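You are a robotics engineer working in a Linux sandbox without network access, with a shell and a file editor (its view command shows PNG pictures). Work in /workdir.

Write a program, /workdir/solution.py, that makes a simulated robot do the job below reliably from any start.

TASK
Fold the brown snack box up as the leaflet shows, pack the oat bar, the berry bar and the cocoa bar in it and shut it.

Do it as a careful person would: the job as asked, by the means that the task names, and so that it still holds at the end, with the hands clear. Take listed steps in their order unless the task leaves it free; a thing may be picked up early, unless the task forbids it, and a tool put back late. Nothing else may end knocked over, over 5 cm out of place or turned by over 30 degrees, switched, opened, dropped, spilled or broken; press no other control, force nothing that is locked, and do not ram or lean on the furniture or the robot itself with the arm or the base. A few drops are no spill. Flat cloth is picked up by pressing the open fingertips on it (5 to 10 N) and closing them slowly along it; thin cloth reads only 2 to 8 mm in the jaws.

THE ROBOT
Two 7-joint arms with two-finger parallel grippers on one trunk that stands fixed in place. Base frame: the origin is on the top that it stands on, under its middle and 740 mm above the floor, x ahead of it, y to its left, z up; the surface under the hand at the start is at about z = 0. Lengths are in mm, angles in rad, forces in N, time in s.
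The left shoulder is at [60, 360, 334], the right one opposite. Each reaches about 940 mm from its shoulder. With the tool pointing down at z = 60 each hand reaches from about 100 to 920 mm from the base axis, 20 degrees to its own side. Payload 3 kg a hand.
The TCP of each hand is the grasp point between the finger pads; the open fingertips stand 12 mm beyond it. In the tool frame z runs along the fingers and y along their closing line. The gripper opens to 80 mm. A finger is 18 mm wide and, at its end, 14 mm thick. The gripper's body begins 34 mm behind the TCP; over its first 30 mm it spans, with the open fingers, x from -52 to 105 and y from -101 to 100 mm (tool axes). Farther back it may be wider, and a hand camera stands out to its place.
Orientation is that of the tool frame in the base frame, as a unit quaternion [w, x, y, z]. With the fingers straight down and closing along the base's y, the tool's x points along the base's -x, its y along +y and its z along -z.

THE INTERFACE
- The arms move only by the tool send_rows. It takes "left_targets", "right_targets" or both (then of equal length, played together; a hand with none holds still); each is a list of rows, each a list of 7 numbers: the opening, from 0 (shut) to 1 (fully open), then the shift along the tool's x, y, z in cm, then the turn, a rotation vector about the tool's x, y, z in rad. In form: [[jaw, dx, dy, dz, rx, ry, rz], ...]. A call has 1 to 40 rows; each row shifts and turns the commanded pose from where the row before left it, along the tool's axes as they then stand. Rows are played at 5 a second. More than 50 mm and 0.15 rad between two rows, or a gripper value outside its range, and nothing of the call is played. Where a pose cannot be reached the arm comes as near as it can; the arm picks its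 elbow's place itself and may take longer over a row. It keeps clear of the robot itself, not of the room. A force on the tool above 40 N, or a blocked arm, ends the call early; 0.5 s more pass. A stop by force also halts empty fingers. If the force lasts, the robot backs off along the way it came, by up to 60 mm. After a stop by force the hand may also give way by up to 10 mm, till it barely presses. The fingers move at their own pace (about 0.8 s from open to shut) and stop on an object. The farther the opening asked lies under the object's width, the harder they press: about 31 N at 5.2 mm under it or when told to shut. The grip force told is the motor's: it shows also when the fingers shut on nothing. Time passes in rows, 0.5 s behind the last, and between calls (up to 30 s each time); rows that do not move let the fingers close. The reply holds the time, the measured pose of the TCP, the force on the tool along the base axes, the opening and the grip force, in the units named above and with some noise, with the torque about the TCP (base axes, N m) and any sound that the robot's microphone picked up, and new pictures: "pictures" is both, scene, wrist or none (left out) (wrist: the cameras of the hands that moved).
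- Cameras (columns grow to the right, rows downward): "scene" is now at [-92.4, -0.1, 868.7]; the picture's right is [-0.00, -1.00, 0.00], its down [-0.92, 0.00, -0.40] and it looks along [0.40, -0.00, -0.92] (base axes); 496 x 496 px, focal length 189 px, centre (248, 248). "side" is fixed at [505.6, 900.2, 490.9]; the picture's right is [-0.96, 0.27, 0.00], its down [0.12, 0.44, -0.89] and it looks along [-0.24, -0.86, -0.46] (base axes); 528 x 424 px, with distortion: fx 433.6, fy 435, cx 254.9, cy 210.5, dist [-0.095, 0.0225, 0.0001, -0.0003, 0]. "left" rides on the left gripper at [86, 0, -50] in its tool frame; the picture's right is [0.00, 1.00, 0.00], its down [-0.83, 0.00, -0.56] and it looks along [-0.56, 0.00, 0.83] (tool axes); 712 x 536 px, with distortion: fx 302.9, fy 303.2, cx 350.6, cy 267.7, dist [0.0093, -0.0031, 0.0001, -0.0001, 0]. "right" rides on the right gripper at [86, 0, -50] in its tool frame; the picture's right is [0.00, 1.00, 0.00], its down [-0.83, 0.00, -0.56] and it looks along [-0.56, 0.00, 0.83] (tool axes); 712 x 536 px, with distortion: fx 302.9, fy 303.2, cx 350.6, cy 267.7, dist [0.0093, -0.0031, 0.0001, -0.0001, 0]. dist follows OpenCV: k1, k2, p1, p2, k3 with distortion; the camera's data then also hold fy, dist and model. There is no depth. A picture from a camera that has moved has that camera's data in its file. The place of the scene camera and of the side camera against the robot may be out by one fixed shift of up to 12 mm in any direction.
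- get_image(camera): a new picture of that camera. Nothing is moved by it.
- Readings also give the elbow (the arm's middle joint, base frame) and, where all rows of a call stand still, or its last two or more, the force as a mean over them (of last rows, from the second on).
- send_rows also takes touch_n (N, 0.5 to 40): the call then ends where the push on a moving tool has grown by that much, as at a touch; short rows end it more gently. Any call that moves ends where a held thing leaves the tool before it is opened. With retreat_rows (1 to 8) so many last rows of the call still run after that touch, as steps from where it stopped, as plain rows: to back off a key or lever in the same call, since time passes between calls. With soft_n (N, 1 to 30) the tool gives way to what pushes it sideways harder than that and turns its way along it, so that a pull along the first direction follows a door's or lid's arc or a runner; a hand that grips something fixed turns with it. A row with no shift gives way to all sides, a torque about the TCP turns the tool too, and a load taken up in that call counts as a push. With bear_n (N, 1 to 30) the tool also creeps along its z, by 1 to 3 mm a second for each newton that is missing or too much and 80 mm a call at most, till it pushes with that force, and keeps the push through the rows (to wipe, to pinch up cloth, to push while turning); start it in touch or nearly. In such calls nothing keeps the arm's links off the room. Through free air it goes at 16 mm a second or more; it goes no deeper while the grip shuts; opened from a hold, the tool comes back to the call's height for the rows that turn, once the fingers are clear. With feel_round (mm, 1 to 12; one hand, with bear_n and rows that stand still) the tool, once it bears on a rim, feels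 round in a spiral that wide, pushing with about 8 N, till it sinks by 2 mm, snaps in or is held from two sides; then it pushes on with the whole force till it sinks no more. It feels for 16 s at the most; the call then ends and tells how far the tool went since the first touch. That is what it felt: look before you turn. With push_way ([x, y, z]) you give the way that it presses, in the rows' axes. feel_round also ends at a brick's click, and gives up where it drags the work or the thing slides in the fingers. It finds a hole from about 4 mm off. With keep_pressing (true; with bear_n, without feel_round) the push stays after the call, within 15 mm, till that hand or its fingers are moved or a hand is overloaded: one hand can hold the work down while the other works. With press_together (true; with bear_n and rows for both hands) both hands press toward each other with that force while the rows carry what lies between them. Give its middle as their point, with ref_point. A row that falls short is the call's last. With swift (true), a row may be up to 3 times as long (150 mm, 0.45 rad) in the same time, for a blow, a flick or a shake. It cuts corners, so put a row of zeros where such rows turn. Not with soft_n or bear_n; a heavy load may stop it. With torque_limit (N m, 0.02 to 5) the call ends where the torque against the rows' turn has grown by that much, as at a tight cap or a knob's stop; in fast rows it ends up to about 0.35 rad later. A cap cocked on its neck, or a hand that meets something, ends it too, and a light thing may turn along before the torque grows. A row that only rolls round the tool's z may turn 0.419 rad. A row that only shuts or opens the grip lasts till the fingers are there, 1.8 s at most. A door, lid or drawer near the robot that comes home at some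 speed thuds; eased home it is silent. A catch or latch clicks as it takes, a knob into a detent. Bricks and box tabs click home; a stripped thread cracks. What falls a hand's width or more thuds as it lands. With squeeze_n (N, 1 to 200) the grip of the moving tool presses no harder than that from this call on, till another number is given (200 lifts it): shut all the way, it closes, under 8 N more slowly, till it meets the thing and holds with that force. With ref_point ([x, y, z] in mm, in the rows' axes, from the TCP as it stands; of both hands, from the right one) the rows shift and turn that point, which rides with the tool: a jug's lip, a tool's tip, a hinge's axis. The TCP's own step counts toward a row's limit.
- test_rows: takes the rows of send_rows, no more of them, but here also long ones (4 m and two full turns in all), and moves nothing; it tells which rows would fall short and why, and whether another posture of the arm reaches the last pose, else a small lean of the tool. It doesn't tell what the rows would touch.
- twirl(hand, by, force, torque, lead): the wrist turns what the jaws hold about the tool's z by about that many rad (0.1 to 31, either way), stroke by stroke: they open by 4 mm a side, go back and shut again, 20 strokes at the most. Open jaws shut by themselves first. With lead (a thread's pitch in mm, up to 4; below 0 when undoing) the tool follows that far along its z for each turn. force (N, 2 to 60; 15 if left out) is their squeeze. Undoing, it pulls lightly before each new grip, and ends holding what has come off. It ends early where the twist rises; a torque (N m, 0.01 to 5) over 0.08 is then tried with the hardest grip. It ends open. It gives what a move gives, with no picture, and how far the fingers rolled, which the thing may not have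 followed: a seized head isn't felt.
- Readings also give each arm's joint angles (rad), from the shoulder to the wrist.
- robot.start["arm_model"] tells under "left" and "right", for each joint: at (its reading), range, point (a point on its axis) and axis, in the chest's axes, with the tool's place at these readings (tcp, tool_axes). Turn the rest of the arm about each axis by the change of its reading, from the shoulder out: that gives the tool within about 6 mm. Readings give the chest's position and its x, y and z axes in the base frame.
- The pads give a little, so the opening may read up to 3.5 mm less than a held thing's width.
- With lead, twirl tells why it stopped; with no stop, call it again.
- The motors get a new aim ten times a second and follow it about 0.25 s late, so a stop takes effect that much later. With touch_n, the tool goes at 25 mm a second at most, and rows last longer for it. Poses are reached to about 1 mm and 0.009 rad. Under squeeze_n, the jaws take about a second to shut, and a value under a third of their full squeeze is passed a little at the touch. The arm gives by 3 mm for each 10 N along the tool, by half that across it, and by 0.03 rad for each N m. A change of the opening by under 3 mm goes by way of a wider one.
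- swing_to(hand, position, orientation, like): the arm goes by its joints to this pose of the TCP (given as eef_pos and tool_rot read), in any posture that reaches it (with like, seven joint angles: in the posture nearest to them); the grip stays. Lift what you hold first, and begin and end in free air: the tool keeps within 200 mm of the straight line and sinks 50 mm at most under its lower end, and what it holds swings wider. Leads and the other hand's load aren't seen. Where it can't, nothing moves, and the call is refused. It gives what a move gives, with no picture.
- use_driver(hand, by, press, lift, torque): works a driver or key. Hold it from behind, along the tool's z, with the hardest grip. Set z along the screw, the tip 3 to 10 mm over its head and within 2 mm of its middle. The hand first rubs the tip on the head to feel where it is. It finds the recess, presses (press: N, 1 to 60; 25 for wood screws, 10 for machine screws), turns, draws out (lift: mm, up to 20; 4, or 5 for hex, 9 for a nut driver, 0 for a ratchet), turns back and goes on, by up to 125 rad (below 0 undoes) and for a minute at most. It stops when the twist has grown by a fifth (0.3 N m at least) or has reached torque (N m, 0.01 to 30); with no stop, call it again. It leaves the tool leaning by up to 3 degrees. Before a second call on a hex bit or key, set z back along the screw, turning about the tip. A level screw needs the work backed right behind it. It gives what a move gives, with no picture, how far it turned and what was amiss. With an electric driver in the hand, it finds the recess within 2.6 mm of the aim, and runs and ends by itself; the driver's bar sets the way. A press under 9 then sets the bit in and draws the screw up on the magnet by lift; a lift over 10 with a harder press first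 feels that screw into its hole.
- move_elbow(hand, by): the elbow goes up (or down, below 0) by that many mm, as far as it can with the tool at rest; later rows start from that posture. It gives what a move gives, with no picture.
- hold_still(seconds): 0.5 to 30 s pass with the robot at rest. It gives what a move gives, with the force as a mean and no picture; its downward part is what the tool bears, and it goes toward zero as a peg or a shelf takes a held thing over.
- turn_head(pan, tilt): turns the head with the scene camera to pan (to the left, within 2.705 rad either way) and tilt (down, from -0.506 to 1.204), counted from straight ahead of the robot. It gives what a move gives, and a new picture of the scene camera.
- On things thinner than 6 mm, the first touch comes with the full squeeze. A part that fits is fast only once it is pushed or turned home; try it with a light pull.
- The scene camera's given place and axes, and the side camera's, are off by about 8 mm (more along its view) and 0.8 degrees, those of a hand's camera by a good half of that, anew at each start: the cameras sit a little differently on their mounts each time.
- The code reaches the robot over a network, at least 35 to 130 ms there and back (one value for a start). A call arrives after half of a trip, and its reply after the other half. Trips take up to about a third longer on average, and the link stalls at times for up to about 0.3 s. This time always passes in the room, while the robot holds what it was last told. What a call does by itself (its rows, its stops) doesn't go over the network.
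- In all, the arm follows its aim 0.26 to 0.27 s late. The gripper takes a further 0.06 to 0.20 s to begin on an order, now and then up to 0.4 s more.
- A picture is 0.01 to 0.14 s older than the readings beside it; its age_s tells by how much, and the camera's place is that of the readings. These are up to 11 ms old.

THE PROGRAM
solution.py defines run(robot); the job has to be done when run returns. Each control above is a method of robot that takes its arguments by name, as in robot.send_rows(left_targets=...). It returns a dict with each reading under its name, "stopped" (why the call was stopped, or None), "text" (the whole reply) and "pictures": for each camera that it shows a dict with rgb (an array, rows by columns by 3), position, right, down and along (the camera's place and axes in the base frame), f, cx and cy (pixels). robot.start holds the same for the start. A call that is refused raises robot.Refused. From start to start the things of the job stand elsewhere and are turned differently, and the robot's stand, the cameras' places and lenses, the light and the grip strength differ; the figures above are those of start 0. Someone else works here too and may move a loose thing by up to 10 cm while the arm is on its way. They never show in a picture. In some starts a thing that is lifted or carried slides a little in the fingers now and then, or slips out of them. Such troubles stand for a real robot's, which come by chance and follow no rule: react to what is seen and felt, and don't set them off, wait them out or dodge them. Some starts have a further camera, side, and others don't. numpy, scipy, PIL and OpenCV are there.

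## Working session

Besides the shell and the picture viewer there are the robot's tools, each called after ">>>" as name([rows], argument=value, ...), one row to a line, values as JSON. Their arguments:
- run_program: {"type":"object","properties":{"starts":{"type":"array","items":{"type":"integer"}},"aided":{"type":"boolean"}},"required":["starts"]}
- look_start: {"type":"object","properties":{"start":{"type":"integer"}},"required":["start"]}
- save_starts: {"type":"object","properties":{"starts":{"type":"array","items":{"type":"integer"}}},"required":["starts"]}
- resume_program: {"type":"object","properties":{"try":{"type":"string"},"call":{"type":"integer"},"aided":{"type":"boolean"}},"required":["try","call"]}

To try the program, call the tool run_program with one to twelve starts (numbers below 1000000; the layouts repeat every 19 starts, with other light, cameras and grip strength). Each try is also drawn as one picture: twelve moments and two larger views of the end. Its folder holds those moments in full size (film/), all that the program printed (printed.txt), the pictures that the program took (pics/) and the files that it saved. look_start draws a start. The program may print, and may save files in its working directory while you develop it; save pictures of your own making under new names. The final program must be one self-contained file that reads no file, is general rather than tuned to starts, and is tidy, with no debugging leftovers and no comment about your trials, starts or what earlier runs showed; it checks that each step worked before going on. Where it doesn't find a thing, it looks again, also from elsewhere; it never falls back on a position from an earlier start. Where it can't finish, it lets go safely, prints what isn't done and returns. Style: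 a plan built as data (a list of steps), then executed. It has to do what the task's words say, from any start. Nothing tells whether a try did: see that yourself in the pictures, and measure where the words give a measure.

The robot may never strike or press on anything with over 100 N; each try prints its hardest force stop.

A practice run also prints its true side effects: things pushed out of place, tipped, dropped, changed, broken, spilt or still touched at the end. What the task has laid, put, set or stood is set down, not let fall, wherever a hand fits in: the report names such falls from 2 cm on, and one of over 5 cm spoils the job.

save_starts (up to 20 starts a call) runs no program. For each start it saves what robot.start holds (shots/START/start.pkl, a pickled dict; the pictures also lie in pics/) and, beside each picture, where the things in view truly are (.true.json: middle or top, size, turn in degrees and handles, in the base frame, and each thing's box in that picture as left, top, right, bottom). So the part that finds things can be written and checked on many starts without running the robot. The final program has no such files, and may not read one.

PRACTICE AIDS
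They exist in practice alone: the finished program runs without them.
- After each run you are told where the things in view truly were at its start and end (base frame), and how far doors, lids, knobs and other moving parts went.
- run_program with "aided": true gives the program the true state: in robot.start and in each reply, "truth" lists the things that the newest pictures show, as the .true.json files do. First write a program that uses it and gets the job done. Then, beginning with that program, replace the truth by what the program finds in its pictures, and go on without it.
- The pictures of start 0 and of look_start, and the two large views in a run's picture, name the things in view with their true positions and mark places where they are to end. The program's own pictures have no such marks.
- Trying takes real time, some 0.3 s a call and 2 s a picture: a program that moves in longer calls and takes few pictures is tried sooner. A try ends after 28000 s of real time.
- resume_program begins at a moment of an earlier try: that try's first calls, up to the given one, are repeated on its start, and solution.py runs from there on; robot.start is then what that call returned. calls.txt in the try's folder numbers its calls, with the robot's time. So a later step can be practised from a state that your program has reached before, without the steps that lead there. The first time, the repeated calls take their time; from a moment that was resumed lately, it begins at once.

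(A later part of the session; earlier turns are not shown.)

```bash
cd /workdir && ls && wc -l core.py arms.py ways.py eyes.py job.py dbg.py && grep -E "keep|plain|aim|hold" runs/103_start57/log.txt | head -80
```

```text
arms.py
bot.py
bt.py
col.py
cols.pkl
core.py
dbg.py
dev.py
dry.py
dryall.sh
e1.py
ev.py
ev2.py
eyes.py
eyes_old.py
job.py
job_aided.py
kin.py
lay.py
lay2.py
lg.sh
lib0.py
looks.py
lv.sh
mk.sh
mkdev.sh
mont.py
mv.py
o0
o1
o19.py
off.pkl
old
ops.py
ov.py
ov2.py
panda.py
pics
res.py
runs
s1.py
s10.py
s11.py
s12.py
s2.py
s3.py
s4.py
s5.py
s6.py
s7.py
s8.py
s9.py
scan.py
shots
solution.py
st.py
st2.py
start0
stn.py
sub.py
t.py
t1.py
t2.py
t3.py
t4.py
t5.py
t6.py
tips.py
tr.py
tri.py
ub.pkl
ub.py
ways.py
x_roll.txt
   373 core.py
   237 arms.py
   319 ways.py
   411 eyes.py
   655 job.py
   122 dbg.py
  2117 total
 134  243.1      swing l [-167.9  -53.6  489.7] F [-0.7 -0.7  0.4] w 80.3 | hold [-0.2  0.2  0.2] dq 0.002
 135  244.4      swing l [-95.1  29.3 252.3] F [0.  0.  0.7] w 80.3 | hold [-0.7  1.  -0.3] dq 0.002
 136  245.9      swing l [-63.3  59.7 142. ] F [-0.4 -0.8 -0.6] w 80.3 | hold [-0.5 -0.3 -0.3] dq 0.002
 137  247.3      swing l [-62.9  59.9  81.8] F [ 0.2 -0.2  0.3] w 80.3 | hold [0.2 0.4 0.4] dq 0.002
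 144  255.2 keep [ 1.9  3.3 24.8] [159.8  28.4  16.8]
 145  256.6 keep [ 1.2  4.2 24.3] [159.7  28.4  16.8]
 146  257.9 keep [ 2.2  4.3 24.9] [159.7  28.4  16.8]
 147  259.3 keep [ 1.6  4.1 24.7] [159.7  28.4  16.8]
 148  260.8 keep [ 2.1  3.2 26. ] [159.7  28.4  16.8]
 149  262.4 keep [ 2.5  3.8 24.3] [159.7  28.4  16.8]
 150  264.1 keep [ 1.7  3.5 25.4] [159.7  28.4  16.8]
 151  265.9 keep [ 0.7  3.2 24.6] [159.7  28.3  16.8]
 152  267.8 keep [ 1.8  3.  25.1] [159.7  28.3  16.8]
 153  269.9 keep [ 1.8  3.6 24.8] [159.7  28.3  16.8]
 154  272.0 keep [ 1.   3.3 24.6] [159.7  28.3  16.8]
 155  274.2 keep [ 0.7  2.8 25.1] [159.7  28.3  16.8]
 156  275.0      send_ r [150.8  -0.1  82.3] F [-0.2 -1.1  0.3] w 0.1 | hold [ 1.3  2.7 24.5] dq 0.000
 156  275.0 keep [ 1.7  2.4 24.5] [159.7  28.3  16.8] [1.246, 0.337, -0.082, 2.669, -1.607, 0.19, -0.55]
 157  275.9      send_ r [150.8  -0.1  82.3] F [-0.3  0.1 -0.3] w 0.1 | hold [-0.1  3.8 25. ] dq 0.000
 157  275.9 keep [ 0.6  3.8 25. ] [159.7  28.3  16.8] [1.246, 0.337, -0.082, 2.669, -1.607, 0.19, -0.55]
 158  276.7      send_ r [150.8  -0.1  82.3] F [0.4 0.4 0.3] w 0.1 | hold [ 1.   3.2 24.9] dq 0.000
 158  276.7 keep [ 1.5  3.  24.9] [159.7  28.3  16.8] [1.246, 0.337, -0.082, 2.669, -1.607, 0.19, -0.55]
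 159  277.5      send_ r [150.8  -0.1  82.3] F [-0.1  0.4  0.5] w 0.1 | hold [ 1.6  3.7 24.7] dq 0.000
 159  277.5 keep [ 2.2  3.4 24.7] [159.7  28.3  16.8] [1.246, 0.337, -0.082, 2.669, -1.607, 0.19, -0.55]
 160  278.3      send_ r [150.8  -0.1  82.3] F [-0.4 -0.3  0.2] w 0.1 | hold [ 0.2  2.9 24.8] dq 0.000
 160  278.3 keep [ 0.7  2.8 24.8] [159.7  28.3  16.8] [1.246, 0.337, -0.082, 2.669, -1.607, 0.19, -0.55]
 161  279.3      send_ r [150.8  -0.1  82.3] F [-0.7 -0.2  0.4] w 0.1 | hold [ 0.9  2.7 25.2] dq 0.000
 161  279.3 keep [ 1.4  2.5 25.2] [159.7  28.3  16.8] [1.246, 0.337, -0.082, 2.669, -1.607, 0.19, -0.55]
 162  280.2      send_ r [150.8  -0.1  82.3] F [ 0.5 -0.5 -0.1] w 0.1 | hold [ 1.6  2.3 24.3] dq 0.000
 162  280.2 keep [ 2.   2.  24.3] [159.7  28.2  16.8] [1.246, 0.337, -0.082, 2.669, -1.607, 0.19, -0.55]
 163  281.0      send_ r [150.8  -0.1  82.3] F [0.7 0.2 0.5] w 0.1 | hold [ 0.5  2.5 24.3] dq 0.000
 163  281.0 keep [ 0.9  2.4 24.3] [159.7  28.2  16.8] [1.246, 0.337, -0.082, 2.669, -1.607, 0.19, -0.55]
 164  281.8      send_ r [150.8  -0.1  82.3] F [-0.3  1.  -0.2] w 0.1 | hold [ 1.1  3.1 25.3] dq 0.000
 164  281.8 keep [ 1.6  2.9 25.3] [159.7  28.2  16.8] [1.246, 0.337, -0.082, 2.669, -1.607, 0.19, -0.55]
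 165  282.7      send_ r [150.8  -0.1  82.3] F [-1.   0.8  0.7] w 0.1 | hold [ 0.9  4.5 25.5] dq 0.000
 165  282.7 keep [ 1.7  4.3 25.5] [159.7  28.2  16.8] [1.246, 0.337, -0.082, 2.669, -1.607, 0.19, -0.55]
 167  285.7 aim [160.   28.2  15. ] [159.8  28.4  17.2] [0.6 0.8 7.8]
 168  286.6 plain [ 1.   0.1 18.7] [159.8  28.4  16.9] [160.   28.2  10.7]
 169  287.4 plain [ 0.7  4.1 23.9] [159.8  28.4  16.9] [160.   28.2   9.1]
 170  288.3 plain [ 2.1  0.6 24.2] [159.8  28.4  16.9] [160.   28.2   8.8]
 171  293.9 plain [ 1.8  1.1 22.9] [159.8  28.4  16.9]
 172  299.5 plain [ 2.2  0.3 23.8] [159.7  28.4  16.9]
 173  305.1 plain [ 1.   0.7 24.4] [159.7  28.4  16.9]
 174  310.7 plain [ 1.6  0.8 23.7] [159.7  28.4  16.9]
 175  312.1      send_ r [146.7  -1.2  17.2] F [ 0.5 -1.1 -0.9] w 0.1 | hold [ 0.8  0.6 23.4] dq 0.000
 176  314.1      send_ r [146.7  -1.1  13.5] F [-0.1 -0.5  3. ] w 0.1 bear_n=3 | hold [ 0.9  0.9 25.8] dq 0.000
 177  316.4      send_ r [138.9  -1.5  13.4] F [15.1 -4.   0.4] w 0.1 bear_n=17 | hold [-4.4  1.7 25.1] dq 0.005
 178  318.2      send_ r [131.5  -1.   37.2] F [10.  -1.9  0. ] w 0.1 bear_n=17 | hold [-7.6  3.7 25.1] dq 0.003
 179  319.1      send_ r [149.7  -2.4  40.3] F [-0.1 -0.4  0.2] w 0.1 | hold [-8.   2.7 24.7] dq 0.002
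 180  320.1      send_ r [147.9   0.2  18.5] F [ 0.   0.  -0.7] w 0.1 | hold [-5.7  1.4 24.4] dq 0.002
 181  322.1      send_ r [148.    1.3  13.4] F [-0.7 -0.8  2.3] w 0.1 bear_n=3 | hold [-6.5  1.5 24.8] dq 0.000
 182  324.4      send_ r [137.7   0.6  13.5] F [16.3 -3.2  3.5] w 0.1 bear_n=17 | hold [-6.2  2.5 24.4] dq 0.002
 183  326.4      send_ r [126.    0.9  40. ] F [10.3 -3.3  2. ] w 0.1 bear_n=17 | hold [-7.4  2.  24.3] dq 0.002
 184  329.5      send_ r [62.  -0.8 41.7] F [ 2.  -1.2 11.2] w 0.1 | hold [-5.8  1.5 25.3] dq 0.002
 186  343.1      send_ r [128.5  -1.9  52.9] F [-0.4  0.   0.4] w 0.1 | hold [-6.7  2.6 24.3] dq 0.002
 187  344.2      send_ r [133.4  -2.6 105.2] F [ 0.3  0.9 -0.3] w 0.1 | hold [-6.   2.6 25.2] dq 0.002
```

```bash
cd /workdir && cat core.py
```

```text
import math
from collections import namedtuple
from itertools import product

import cv2
import numpy as np
from scipy.spatial.transform import Rotation

X, Y, Z = np.eye(3)
OTHER = {'left': 'right', 'right': 'left'}


class Trouble(Exception):
    """A step cannot be carried out."""


# ---------------------------------------------------------------- geometry

def vec(*parts):
    return np.array(parts, float)


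def norm(v):
    return np.linalg.norm(v, axis=-1)


def sin(deg):
    return math.sin(math.radians(deg))


def cos(deg):
    return math.cos(math.radians(deg))


def wrap(deg, period=360):
    return (deg + period / 2) % period - period / 2


def rot(axis, deg):
    x, y, z = axis
    K = np.array([[0, -z, y], [z, 0, -x], [-y, x, 0]])
    return np.eye(3) + sin(deg) * K + (1 - cos(deg)) * K @ K


def rotvec(R):
    return Rotation.from_matrix(R).as_rotvec()


def heading(deg):
    return vec(cos(deg), sin(deg), 0)


def down(azimuth, lean=0, roll=0):
    """Fingers down, the camera toward azimuth; lean > 0 tips the wrist to the camera's side."""
    return rot(Z, azimuth) @ rot(Y, lean) @ rot(X, roll) @ np.diag([1., -1, -1])


def between(a, b, step, turn=0.14):
    """Evenly spaced poses after a, up to and including b."""
    rv = rotvec(a[1].T @ b[1])
    n = max(1, math.ceil(max(norm(b[0] - a[0]) / step, norm(rv) / turn)))
    return [(a[0] + (b[0] - a[0]) * k / n, a[1] @ Rotation.from_rotvec(rv * k / n).as_matrix())
            for k in range(1, n + 1)]


# ---------------------------------------------------------------- the arms

DH = [(0, 334, 0), (0, 0, -90), (0, 316, 90), (82.5, 0, 90), (-82.5, 384, -90), (0, 0, 90), (88, 0, 90)]
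SIGN = {'right': vec(1, 1, 1, -1, 1, -1, 1), 'left': vec(-1, 1, -1, -1, -1, -1, -1)}
ZERO = vec(0, 0, 0, 0, 0, math.pi, 0)
LIMITS = np.array([[-2.862, 2.862], [-1.728, 1.728], [-2.862, 2.862], [0.105, 3.037],
                   [-2.862, 2.862], [-0.576, 3.124], [-3.648, 2.077]])
BASE = {'left': vec(60, 360, 0), 'right': vec(60, -360, 0)}
TOOL = np.array([[-1, 0, 0, 0], [0, -1, 0, 0], [0, 0, 1, 207], [0, 0, 0, 1.]])
HAND, FINGER = 8, 9
# Spheres that cover an arm: link, centre in the link's frame, radius.
SPHERES = np.array(
    [(0, 0, 0, 20, 75), (0, 0, 0, 80, 65), (0, 0, 0, 140, 58), (0, -70, 30, 25, 55), (0, -70, -30, 25, 55),
     (1, 0, -75, 0, 56), (1, 0, -30, 0, 60), (1, 0, -25, -70, 58), (1, 0, 0, -130, 60),
     (2, 0, 0, 30, 58), (2, 0, 0, 75, 56), (2, 0, -70, 25, 58), (2, 0, -130, 0, 58), (2, 0, -180, 0, 56),
     (3, 0, 0, -100, 58), (3, 25, 15, -55, 56), (3, 82, 58, 0, 54), (3, 82, 25, 0, 55),
     (4, 0, 0, 25, 55), (4, 0, 0, 58, 54), (4, -55, 50, 15, 56), (4, -82, 100, 0, 57),
     (5, 0, 35, 0, 50), (5, 0, 82, 0, 49), (5, 0, 0, -230, 56), (5, 0, 35, -180, 52), (5, 0, 72, -135, 34),
     (5, 0, 85, -95, 32), (5, 0, 88, -55, 38),
     (6, 0, 0, 5, 50), (6, 45, 0, 0, 50), (6, 88, 38, 0, 45), (6, 88, -10, 0, 46),
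     (7, 0, 0, 70, 46), (7, 0, 55, 85, 28), (7, 0, -55, 85, 28)]
    + [(HAND, 0, y, z, r) for y in range(-80, 81, 20) for z, r in ((-55, 23), (-85, 28))]
    + [(HAND, -35, 0, -54, 21), (HAND, -35, 0, -70, 21), (HAND, 45, 0, -88, 14), (HAND, 66, 0, -78, 12),
       (HAND, 88, 0, -66, 23)]
    + [(FINGER, 0, s * y, z, r) for s in (1, -1) for y, z, r in ((8, 3, 10), (10, -18, 13))], float)
LINK, RADIUS = SPHERES[:, 0].astype(int), SPHERES[:, 4]
MAST = np.array([(0, 0, 15, 48), (0, 0, 55, 40), (50, 10, 90, 18), (50, -10, 90, 18)]
                + [(x, 0, 90, 28) for x in (20, -20, -60, -100)]
                + [(-6 - 0.195 * (z - 100), 0, z, 21) for z in range(110, 860, 20)], float)


def frames(hand, Q):
    """Frames of the base, the seven links and the tool for each row of joint angles."""
    angles = SIGN[hand] * Q + ZERO
    c, s = np.cos(angles), np.sin(angles)
    F = np.zeros((len(Q), 9, 4, 4))
    F[:, 0] = np.eye(4)
    F[:, 0, :3, 3] = BASE[hand]
    for j, (a, d, twist) in enumerate(DH):
        ca, sa = round(cos(twist)), round(sin(twist))
        T = np.zeros((len(Q), 4, 4))
        T[:, 0, 0], T[:, 0, 1] = c[:, j], -s[:, j]
        T[:, 1, 0], T[:, 1, 1] = s[:, j] * ca, c[:, j] * ca
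        T[:, 2, 0], T[:, 2, 1] = s[:, j] * sa, c[:, j] * sa
        T[:, :, 2:] = [[0, a], [-sa, -sa * d], [ca, ca * d], [0, 1]]
        F[:, j + 1] = F[:, j] @ T
    F[:, 8] = F[:, 7] @ TOOL
    return F


def tool_pose(hand, q):
    T = frames(hand, q[None])[0, 8]
    return T[:3, 3], T[:3, :3]


def solve(hand, P, R, Q, pull=0):
    """Joint angles near Q for the poses P, R, and which of them were reached."""
    rest, Q = Q, Q.copy()
    todo = np.arange(len(Q))
    for k in range(pull + 14):
        F = frames(hand, Q[todo])
        miss = np.c_[(P[todo] - F[:, 8, :3, 3]) / 300, rotvec(R[todo] @ F[:, 8, :3, :3].transpose(0, 2, 1))]
        if k >= pull:
            off = np.abs(miss).max(1) > 1e-3
            todo, F, miss = todo[off], F[off], miss[off]
            if not len(todo):
                break
        axes = F[:, 1:8, :3, 2] * SIGN[hand][:, None]
        Jt = np.concatenate([np.cross(axes, (F[:, 8:, :3, 3] - F[:, 1:8, :3, 3]) / 300), axes], 2)
        J = Jt.transpose(0, 2, 1)
        drift = (0.7 * (k < pull) * (rest[todo] - Q[todo]))[..., None]
        step = (drift + Jt @ np.linalg.solve(J @ Jt + 1e-5 * np.eye(6), miss[..., None] - J @ drift))[..., 0]
        Q[todo] += step * np.minimum(1, 0.5 / (np.abs(step).max(1, keepdims=True) + 1e-9))
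    reached = np.ones(len(Q), bool)
    reached[todo] = False
    return Q, reached


def usual_posture(hand, P, R, swivel):
    wrist, sign = P - R[:, :, 2] * 207 - BASE[hand], SIGN[hand][0]
    bearing = np.arctan2(wrist[:, 1], wrist[:, 0])
    roll = math.pi - sign * (np.arctan2(-R[:, 0, 1], R[:, 1, 1]) + math.pi - bearing)
    one = np.ones(len(P))
    return np.c_[sign * bearing - 1.2 * swivel, 0.1 - 0.3 * np.abs(swivel) * one, 1.2 * swivel * one, 2.5 * one,
                 0.6 * swivel * one, 0.6 * one, (roll + 3.927) % (2 * math.pi) - 3.927]


def joint_room(Q):
    return np.minimum(Q - LIMITS[:, 0], LIMITS[:, 1] - Q).min(-1)


def spheres(hand, Q, jaw):
    centres = SPHERES[:, 1:4].copy()
    if hand == 'left':
        centres[np.isin(LINK, (1, 3, 5)), 1] *= -1
        centres[np.isin(LINK, (2, 4, 6)), 2] *= -1
    centres[LINK == FINGER, 1] += np.sign(centres[LINK == FINGER, 1]) * 40 * jaw
    F = frames(hand, Q)[:, np.minimum(LINK, HAND)]
    return (F[..., :3, :3] @ centres[..., None])[..., 0] + F[..., :3, 3]


def distances(A, B):
    squares = (A * A).sum(-1)[..., None] + (B * B).sum(-1)[..., None, :] - 2 * A @ np.swapaxes(B, -1, -2)
    return np.sqrt(np.maximum(squares, 0))


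def arms_apart(A, B):
    """Gap between two arms' spheres; hands are known better than links and may come closer."""
    sure = 15 * np.outer(LINK >= HAND, LINK >= HAND)
    return (distances(A, B) - (RADIUS[:, None] + RADIUS - sure)).min((-1, -2))


# ---------------------------------------------------------------- the box

def both_sides(name, parent, hinge, outward, outline):
    return {name + tag: (parent.replace('*', tag), (s * hinge[0], hinge[1]), (s * outward[0], outward[1]),
                         [(s * u, v) for u, v in outline][::s]) for tag, s in (('+', 1), ('-', -1))}


def symmetric(half):
    return half + [(-u, v) for u, v in half[::-1]]


# Panels of the flat blank in the box's frame (u across, v toward the front wall):
# parent, a point on the crease, direction away from the parent, outline.
PANELS = {
    'floor': (None, (0, -91.5), (0, 1), symmetric([(86.3, -91.5), (86.3, 91.5)])),
    **both_sides('side', 'floor', (86.3, 0), (1, 0), [(86.3, -89), (135.3, -89), (135.3, 89), (86.3, 89)]),
    **both_sides('front ear', 'side*', (112, 88), (0, 1),
                 [(90.5, 89), (133, 89), (133, 129.5), (123, 149.5), (90.5, 149.5)]),
    **both_sides('back ear', 'side*', (112, -88), (0, -1),
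                 [(91.5, -89), (91.5, -143.5), (123, -143.5), (133, -123.5), (133, -89)]),
    'front': ('floor', (0, 91.5), (0, 1), symmetric([(88.5, 91.5), (88.5, 138.5)])),
    'top': ('front', (0, 138.5), (0, 1), symmetric([(86, 138.5), (86, 145.6)])),
    'inner': ('top', (0, 145.6), (0, 1), symmetric([(84.5, 145.6), (82, 192.5)])),
    'back': ('floor', (0, -91.5), (0, -1), symmetric([(88.5, -139), (88.5, -91.5)])),
    'lid': ('back', (0, -139), (0, -1), symmetric([(84, -312), (84, -139)])),
    'flap': ('lid', (0, -312), (0, -1), symmetric([(67, -353), (78, -312)])),
    **both_sides('wing', 'lid', (82, -225), (1, 0),
                 [(84, -306), (123, -291), (123, -187), (106, -159), (92, -147), (84, -145)])}
CARD, WALL = 3.0, 50.5
BAR, BATTERY = vec(120, 36, 19), vec(140, 68, 26)
SIZES = {'oat': BAR, 'berry': BAR, 'cocoa': BAR, 'battery': BATTERY}


class Box:
    """Where the box lies, how far each crease is folded and how far the tray is tipped back (degrees)."""

    def __init__(self, xy=(0, 0), yaw=0, angles=None):
        self.xy, self.yaw = vec(*xy[:2]), yaw
        self.angles = {**dict.fromkeys(PANELS, 0.0), **(angles or {})}

    def moved(self, xy, yaw):
        return Box(xy, yaw, self.angles)

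    def folded(self, angles):
        return Box(self.xy, self.yaw, {**self.angles, **angles})

    @property
    def R(self):
        return rot(Z, self.yaw)

    def at(self, *p):
        return np.r_[self.xy, 0] + self.R @ vec(*p)

    def local(self, p):
        return (p - np.r_[self.xy, 0]) @ self.R

    def pose(self, p, R):
        return self.at(*p), self.R @ R

    def placements(self):
        """For each panel the turn and shift that take its flat outline to where it is."""
        placed = {}
        for name, (parent, hinge, outward, _) in PANELS.items():
            R0, t0 = placed[parent] if parent else (self.R, np.r_[self.xy, 0])
            R, pivot = rot((outward[1], -outward[0], 0), self.angles[name]), vec(*hinge, CARD / 2)
            placed[name] = (R0 @ R, t0 + R0 @ (pivot - R @ pivot))
        return placed

    def outline(self, names=PANELS):
        return np.vstack([np.c_[PANELS[name][3], np.zeros(len(PANELS[name][3]))] @ R.T + t
                          for name, (R, t) in self.placements().items() if name in names])

    def hull(self, names):
        """One upright block round these panels, from the table up."""
        points = self.local(self.outline(names))
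        low, high = points.min(0) * (1, 1, 0), points.max(0)
        return self.R, self.at(*(low + high) / 2), (high - low) / 2

    def blocks(self):
        blocks = []
        for name, (R, t) in self.placements().items():
            outline = np.array(PANELS[name][3])
            low, high = outline.min(0), outline.max(0)
            blocks.append((R, t + R @ vec(*(low + high) / 2, CARD / 2), vec(*(high - low) / 2, CARD / 2)))
        return blocks


# ---------------------------------------------------------------- planning

def block_gap(P, radii, blocks):
    gap = np.full(P.shape[:-2], 999.0)
    for R, centre, half in blocks:
        d = np.abs((P - centre) @ R) - half
        gap = np.minimum(gap, (norm(np.maximum(d, 0)) + np.minimum(d.max(-1), 0) - radii).min(-1))
    return gap


def easel_gap(P, radii, xy, yaw):
    L = (P - np.r_[xy, 0]) @ rot(Z, yaw)
    faces = np.maximum(-0.879 * (L[..., 0] + 96.5) + 0.477 * L[..., 2], 0.986 * (L[..., 0] - 96.5) + 0.166 * L[..., 2])
    section, end = np.maximum(faces, L[..., 2] - 265), np.abs(L[..., 1]) - 210
    outside = np.hypot(np.maximum(section, 0), np.maximum(end, 0))
    return (outside + np.minimum(np.maximum(section, end), 0) - radii).min(-1)


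# One hand's way through some poses, as wished and as the arm would take it.
Way = namedtuple('Way', 'hand jaw poses cost detail', defaults=(0, None))
Track = namedtuple('Track', 'way Q spheres room cost')


class Room:
    """What the arms have to keep clear of."""

    def __init__(self):
        self.box, self.easel, self.things, self.carrier = Box(), None, {}, None
        self.wall, self.ahead = -555, 610
        self.barred = []        # postures to which the robot found no way

    def gaps(self, hand, Q, jaw, fingers=True):
        P = spheres(hand, Q, jaw)
        moving, outer = LINK >= 2, (LINK >= 5) & (fingers | (LINK < FINGER))
        M, O = P[:, moving], P[:, outer]
        gaps = {
            'joints': joint_room(Q) * 200,
            'mast': (distances(M, MAST[:, :3]) - RADIUS[moving, None] - MAST[:, 3]).min((1, 2)),
            'itself': (distances(O, P[:, LINK <= 1]) - RADIUS[outer, None] - RADIUS[LINK <= 1]).min((1, 2)),
            'wall': (M[..., 1] - RADIUS[moving]).min(1) - self.wall,
            'ahead': (np.maximum(self.ahead - O[..., 0] + 0.3 * O[..., 2], O[..., 2] - 280) - RADIUS[outer]).min(1),
            'table': (O[..., 2] - RADIUS[outer]).min(1) + 10,
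            'box': block_gap(O, RADIUS[outer], self.box.blocks()) + 10,
            'things': block_gap(O, RADIUS[outer], self.things.values()) + 10}
        if self.easel:
            gaps['easel'] = easel_gap(M, RADIUS[moving], *self.easel)
        if 'battery' in self.things:
            gaps['battery'] = block_gap(P[:, LINK == FINGER], RADIUS[LINK == FINGER], [self.things['battery']]) + 4
        if hand == self.carrier:
            tool = frames(hand, Q)[:, None, 8, :3]
            bar = tool[..., 3] - 10 * Z + vec(-44, 0, 44)[:, None] * np.cross(tool[..., 1], Z)
            gaps['bar to easel'], gaps['bar to box'] = easel_gap(bar, 28, *self.easel), block_gap(bar, 22, self.box.blocks())
        return P, gaps

    def tracks(self, ways, ignore=(), swivels=(0, 0.35, -0.35, 0.7, -0.7)):
        """All postures that take the ways, best first; from its third pose on a way may move the box."""
        found = []
        for hand, jaw, count in sorted({(w.hand, w.jaw, len(w.poses)) for w in ways}):
            group = [w for w in ways if (w.hand, w.jaw, len(w.poses)) == (hand, jaw, count)]
            index, swivel = np.repeat(np.arange(len(group)), len(swivels)), np.tile(swivels, len(group))
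            P, R = (np.array([[pose[i] for pose in w.poses] for w in group]) for i in (0, 1))
            Q = usual_posture(hand, P[index, 0], R[index, 0], swivel)
            room, history = np.full(len(Q), 999.0), []
            for k in range(count):
                if not len(Q):
                    break
                Q, reached = solve(hand, P[index, k], R[index, k], Q, pull=0 if k else 8)
                S, gaps = self.gaps(hand, Q, jaw, fingers=False)
                wrist = P[index, k] - 207 * R[index, k, :, 2] - BASE[hand]
                gaps['cramped'] = np.maximum(norm(wrist[:, :2]) - 245, wrist[:, 2] - 470)
                room = np.min([room] + [gap for name, gap in gaps.items()
                                        if name not in ignore and (name != 'box' or k < 2)], 0)
                keep = reached & (room > 0)
                history = [(q[keep], s[keep]) for q, s in history + [(Q, S)]]
                Q, room, index, swivel = Q[keep], room[keep], index[keep], swivel[keep]
            found += [Track(group[index[i]], np.array([q[i] for q, _ in history]), np.array([s[i] for _, s in history]),
                            room[i], group[index[i]].cost + 4 * abs(swivel[i])) for i in range(len(Q))]
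        found = [t for t in found if not any(t.way.hand == hand and np.abs(t.Q[0] - q).max() < 0.2 for hand, q in self.barred)]
        return sorted(found, key=lambda t: -merit(t.room, t.cost))


AMPLE = 35


def merit(room, cost):
    return np.minimum(room, AMPLE) - cost


def best_pair(workers, holders, extra=lambda worker, holder: 0):
    """The tracks for two hands that leave the most room, and that room."""
    best = (-999, None, None, -999)
    for worker in workers:
        side, y = np.sign(BASE[worker.way.hand][1]), worker.way.poses[0][0][1]
        mates = [(t, worker.cost + t.cost + extra(worker.way.detail, t.way.detail) + max(0, side * (t.way.poses[0][0][1] - y) - 60) / 4)
                 for t in holders if t.way.hand != worker.way.hand]
        mates = [(t, cost) for t, cost in mates if merit(min(worker.room, t.room), cost) > best[0]]
        if not mates:
            continue
        cost, room = vec(*(c for _, c in mates)), vec(*(min(t.room, worker.room) for t, _ in mates))
        alive = np.arange(len(mates))
        for k, held in [(k, -1) for k in range(len(worker.spheres))[::-1]] + [(0, 0)]:
            if len(alive):
                others = np.array([mates[i][0].spheres[held] for i in alive])
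                room[alive] = np.minimum(room[alive], arms_apart(worker.spheres[k], others))
                alive = alive[merit(room[alive], cost[alive]) > best[0]]
        if len(alive):
            i = alive[np.argmax(merit(room[alive], cost[alive]))]
            best = (merit(room[i], cost[i]), worker, mates[i][0], room[i])
    return best[1:]
```

```bash
cd /workdir && cat arms.py
```

```text
# ---------------------------------------------------------------- moving

TIP = 12.2          # the fingertips stand this far beyond the TCP
LEAST_ROOM = 6


def parked(hand, position, azimuth):
    p, R = vec(*position)[None], down(azimuth)[None]
    return solve(hand, p, R, usual_posture(hand, p, R, 0), pull=8)[0][0]


PARKED = {'left': parked('left', (280, 530, 380), 160), 'right': parked('right', (330, -378, 370), 180)}


class Arms:
    """Moves the two arms and keeps track of what they were last told."""

    def __init__(self, robot, room):
        self.robot, self.room, self.reply = robot, room, robot.start
        self.jaw = {hand: round(min(1.0, self.width(hand) / 80), 1) for hand in OTHER}
        self.aim = {hand: self.pose(hand) for hand in OTHER}
        self.engaged, self.clicks = set(), 0
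        self.random = np.random.default_rng(0)

    def pose(self, hand):
        w, x, y, z = self.reply[hand + '_tool_rot']
        return vec(*self.reply[hand + '_eef_pos']), Rotation.from_quat([x, y, z, w]).as_matrix()

    def joints(self, hand):
        return vec(*self.reply[hand + '_joint angles'])

    def force(self, hand):
        return vec(*self.reply[hand + '_contact_force'])

    def width(self, hand):
        return self.reply[hand + '_width']

    def body(self, hand):
        return spheres(hand, self.joints(hand)[None], self.jaw[hand])[0]

    def rows(self, hand, poses, step):
        """Rows from the last aim through the poses; a pose's third item is a new opening."""
        last, rows = self.aim[hand], []
        for pose in poses:
            part = between(last, pose, step)
            jaws = np.linspace(self.jaw[hand], pose[2] if len(pose) > 2 else self.jaw[hand], len(part) + 1)[1:]
            for jaw, (p, R) in zip(jaws, part):
                rows.append([float(x) for x in (jaw, *((p - last[0]) @ last[1] / 10), *rotvec(last[1].T @ R))])
                last = (p, R)
            self.jaw[hand] = float(jaws[-1])
        return rows

    def move(self, hand, *poses, step=40, still=0, push=None, may_stop=False, **options):
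        """Takes the tool through the poses; tells whether it got to the end."""
        rows = self.rows(hand, poses, step)
        rows += [[self.jaw[hand], 0, 0, 0, 0, 0, 0]] * still
        if push is not None:
            options['push_way'] = [float(x) for x in push @ self.aim[hand][1]]
        stopped = None
        while rows and not stopped:
            self.reply = self.robot.send_rows(**{hand + '_targets': rows[:40]}, pictures='none', **options)
            stopped = self.reply['stopped'] or ('out of reach' in self.reply['text'] and 'out of reach')
            self.clicks += sum(line.count('click') for line in self.reply['text'].split('\n') if 'heard' in line)
            rows = rows[40:]
        wanted = poses[-1][:2] if poses else self.aim[hand]
        (p, R), force = self.pose(hand), self.force(hand)
        loaded = norm(force) > 2
        if loaded:
            p = p - R @ (vec(0.15, 0.15, 0.3) * (force @ R))
        if stopped:
            self.aim[hand] = (p, R if norm(rotvec(R.T @ wanted[1])) > 0.02 else wanted[1])
        elif 'bear_n' in options or (norm(force) < 12 and np.abs(p - wanted[0]).max() > 1.6):
            self.aim[hand] = (p, wanted[1])
        else:
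            self.aim[hand] = wanted
        if stopped and not may_stop:
            raise Trouble(f'the {hand} hand was stopped: {stopped}')
        return not stopped

    def shift(self, hand, by, **options):
        p, R = self.aim[hand]
        return self.move(hand, (p + by, R), **options)

    def grip(self, hand, jaw, **options):
        if jaw != self.jaw[hand] or options:
            self.jaw[hand] = jaw
            self.move(hand, still=1, **options)

    def wait(self, seconds):
        self.reply = self.robot.hold_still(seconds=seconds)

    def release(self, hand):
        if hand in self.engaged:
            self.engaged.discard(hand)
            self.shift(hand, 8 * Z, may_stop=True)

    def rise(self, hand, height=85):
        self.release(hand)
        for _ in range(3):
            if self.aim[hand][0][2] > height - 2 or self.shift(hand, Z * (height - self.aim[hand][0][2]), may_stop=True):
                return

    def routes(self, hand, goal, search, vias=(), margin=26):
        """Lists of postures that lead to the goal by free straight joint moves, simple ones first."""
        start, other = self.joints(hand), self.body(OTHER[hand])

        def gaps(Q):
            S, found = self.room.gaps(hand, Q, self.jaw[hand])
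            return np.array([found.pop('joints') + 20, arms_apart(S, other), *found.values()])

        at_ends = gaps(np.array([start, goal])).min(1, keepdims=True)
        need = np.minimum(np.minimum(at_ends - 3, 0.65 * at_ends), margin)

        def free(a, b):
            Q = np.linspace(a, b, int(np.abs(b - a).max() / 0.04) + 2)
            return (gaps(Q[len(Q) // 8::len(Q) // 4 + 1]) >= need).all() and (gaps(Q) >= need).all()

        def escapes(q):
            (p, R), side = tool_pose(hand, q), np.sign(BASE[hand][1])
            steps = np.array([(0, 0, 60), (0, 0, 130), (0, 0, 220), (60, 0, 130), (0, 100 * side, 60),
                              (60, 120 * side, 150), (80, 0, 260), (0, -50 * side, 100)])
            Q, reached = solve(hand, p + steps, np.tile(R, (len(steps), 1, 1)), np.tile(q, (len(steps), 1)))
            Q = [*Q[reached]] + [q + vec(0, -a, 0, -b, 0, a + b, 0) for a, b in ((0.3, 0), (0.35, 0.25), (0.6, 0.4))]
            return [[q]] + [[q, higher] for higher in Q if free(q, higher)]

        def shortened(path):
            k = next(k for k in range(len(path) - 1, 0, -1) if k == 1 or free(path[0], path[k]))
            return [path[k]] + (shortened(path[k:]) if k < len(path) - 1 else [])

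        if free(start, goal):
            yield [goal]
        for via in vias:
            path = [start, *via, goal]
            if all(free(a, b) for a, b in zip(path, path[1:])):
                yield shortened(path)
        trees = escapes(start), escapes(goal)
        joined = [a + b[::-1] for a in trees[0] for b in trees[1]][1:]
        for path in sorted(joined, key=lambda path: norm(np.diff(path, axis=0)).sum() + 0.3 * len(path)):
            if all(free(a, b) for a, b in zip(path, path[1:])):
                yield path[1:]
        for k in range(2000 if search else 0):
            mine, yours = trees[k % 2], trees[1 - k % 2]
            path = mine[self.random.integers(len(mine))]
            path = path + [path[-1] + self.random.normal(0, 0.25, 7)]
            if free(*path[-2:]):
                mine.append(path)
                mate = min(yours, key=lambda p: norm(p[-1] - path[-1]))
                if free(path[-1], mate[-1]):
                    a, b = (mate, path) if k % 2 else (path, mate)
                    yield shortened(a + b[::-1])

    def leg(self, hand, goal):
        """One straight joint move; a short one goes by rows where the robot will not swing."""
        start, (p, R) = self.joints(hand), tool_pose(hand, goal)
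        x, y, z, w = Rotation.from_matrix(R).as_quat().tolist()
        try:
            self.reply = self.robot.swing_to(hand=hand, position=p.tolist(), orientation=[w, x, y, z], like=goal.tolist())
        except self.robot.Refused:
            return np.abs(goal - start).max() < 0.7 and self.move(
                hand, *[tool_pose(hand, q) for q in np.linspace(start, goal, 7)[1:]], may_stop=True)
        self.aim[hand] = self.pose(hand)
        if self.reply['stopped']:
            raise Trouble(f'the {hand} arm was stopped: {self.reply["stopped"]}')
        return True

    def try_swing(self, hand, goal, search=False):
        if np.abs(self.joints(hand) - goal).max() < 0.02:
            return True
        routes = self.routes(hand, goal, search)
        for _ in range(5):
            route, before = next(routes, None), self.joints(hand)
            if route is None:
                break
            if all(self.leg(hand, q) for q in route):
                return True
            if np.abs(self.joints(hand) - before).max() > 0.05:
                routes = self.routes(hand, goal, search)
        if search:
            self.room.barred.append((hand, goal))
        return False

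    def swing(self, hand, goal):
        other = OTHER[hand]
        if self.try_swing(hand, goal):
            return
        if other not in self.engaged:
            self.rise(other)
            self.try_swing(other, PARKED[other])
        if not self.try_swing(hand, goal, search=True):
            raise Trouble(f'no free way for the {hand} arm')

    def glide(self, hand, goal):
        """Like a swing, but low and in short legs, through the lane between the robot and the leaflet."""
        Q = np.linspace(self.joints(hand), goal, 8)
        F = frames(hand, Q)[:, 8]
        line, vias = np.linspace(F[0, :3, 3], F[-1, :3, 3], 8), []
        for up, x in product((0, 50, 100), (300, 275, 250, 340)):
            lane = np.maximum(x, 60 + np.sqrt(np.maximum(0, (x + 25) ** 2 - (line[:, 1] - BASE[hand][1]) ** 2)))
            via, reached = solve(hand, np.c_[lane, line[:, 1], line[:, 2] + up], F[:, :3, :3], Q)
            vias += [via[reached], via[1:-1][reached[1:-1]]]
        route = next(self.routes(hand, goal, True, vias, 12), None)
        if route is None:
            raise Trouble(f'no free way for the {hand} arm')
        for a, b in zip([Q[0]] + route, route):
            for q in np.linspace(a, b, int(np.abs(b - a).max() / 0.5) + 2)[1:]:
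                p, R = tool_pose(hand, q)
                p[2] = max(p[2], line[:, 2].min())
                if not self.leg(hand, solve(hand, p[None], R[None], q[None])[0][0]):
                    raise Trouble(f'no free way for the {hand} arm')

    def park(self, hand):
        self.rise(hand)
        self.swing(hand, PARKED[hand])

    def begin(self, track):
        """Brings a hand to the start of its track, with the other arm out of the way."""
        hand, other = track.way.hand, OTHER[track.way.hand]
        self.rise(hand)
        if other not in self.engaged and arms_apart(track.spheres, self.body(other)).min() < 40:
            self.park(other)
        self.grip(hand, track.way.jaw)
        self.swing(hand, track.Q[0])
        return hand

    def options(self, ways, ignore=()):
        """The tracks for these ways that leave room for the other arm, best first."""
        found = []
        for track in self.room.tracks([w for w in ways if w.hand not in self.engaged], ignore):
            other = OTHER[track.way.hand]
            body = self.body(other) if other in self.engaged else spheres(other, PARKED[other][None], 1)[0]
            found.append(track._replace(room=min(track.room, arms_apart(track.spheres, body).min())))
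        return sorted((t for t in found if t.room >= LEAST_ROOM), key=lambda t: -merit(t.room, t.cost))

    def choose(self, ways, ignore=()):
        return next(iter(self.options(ways, ignore)), None)
```

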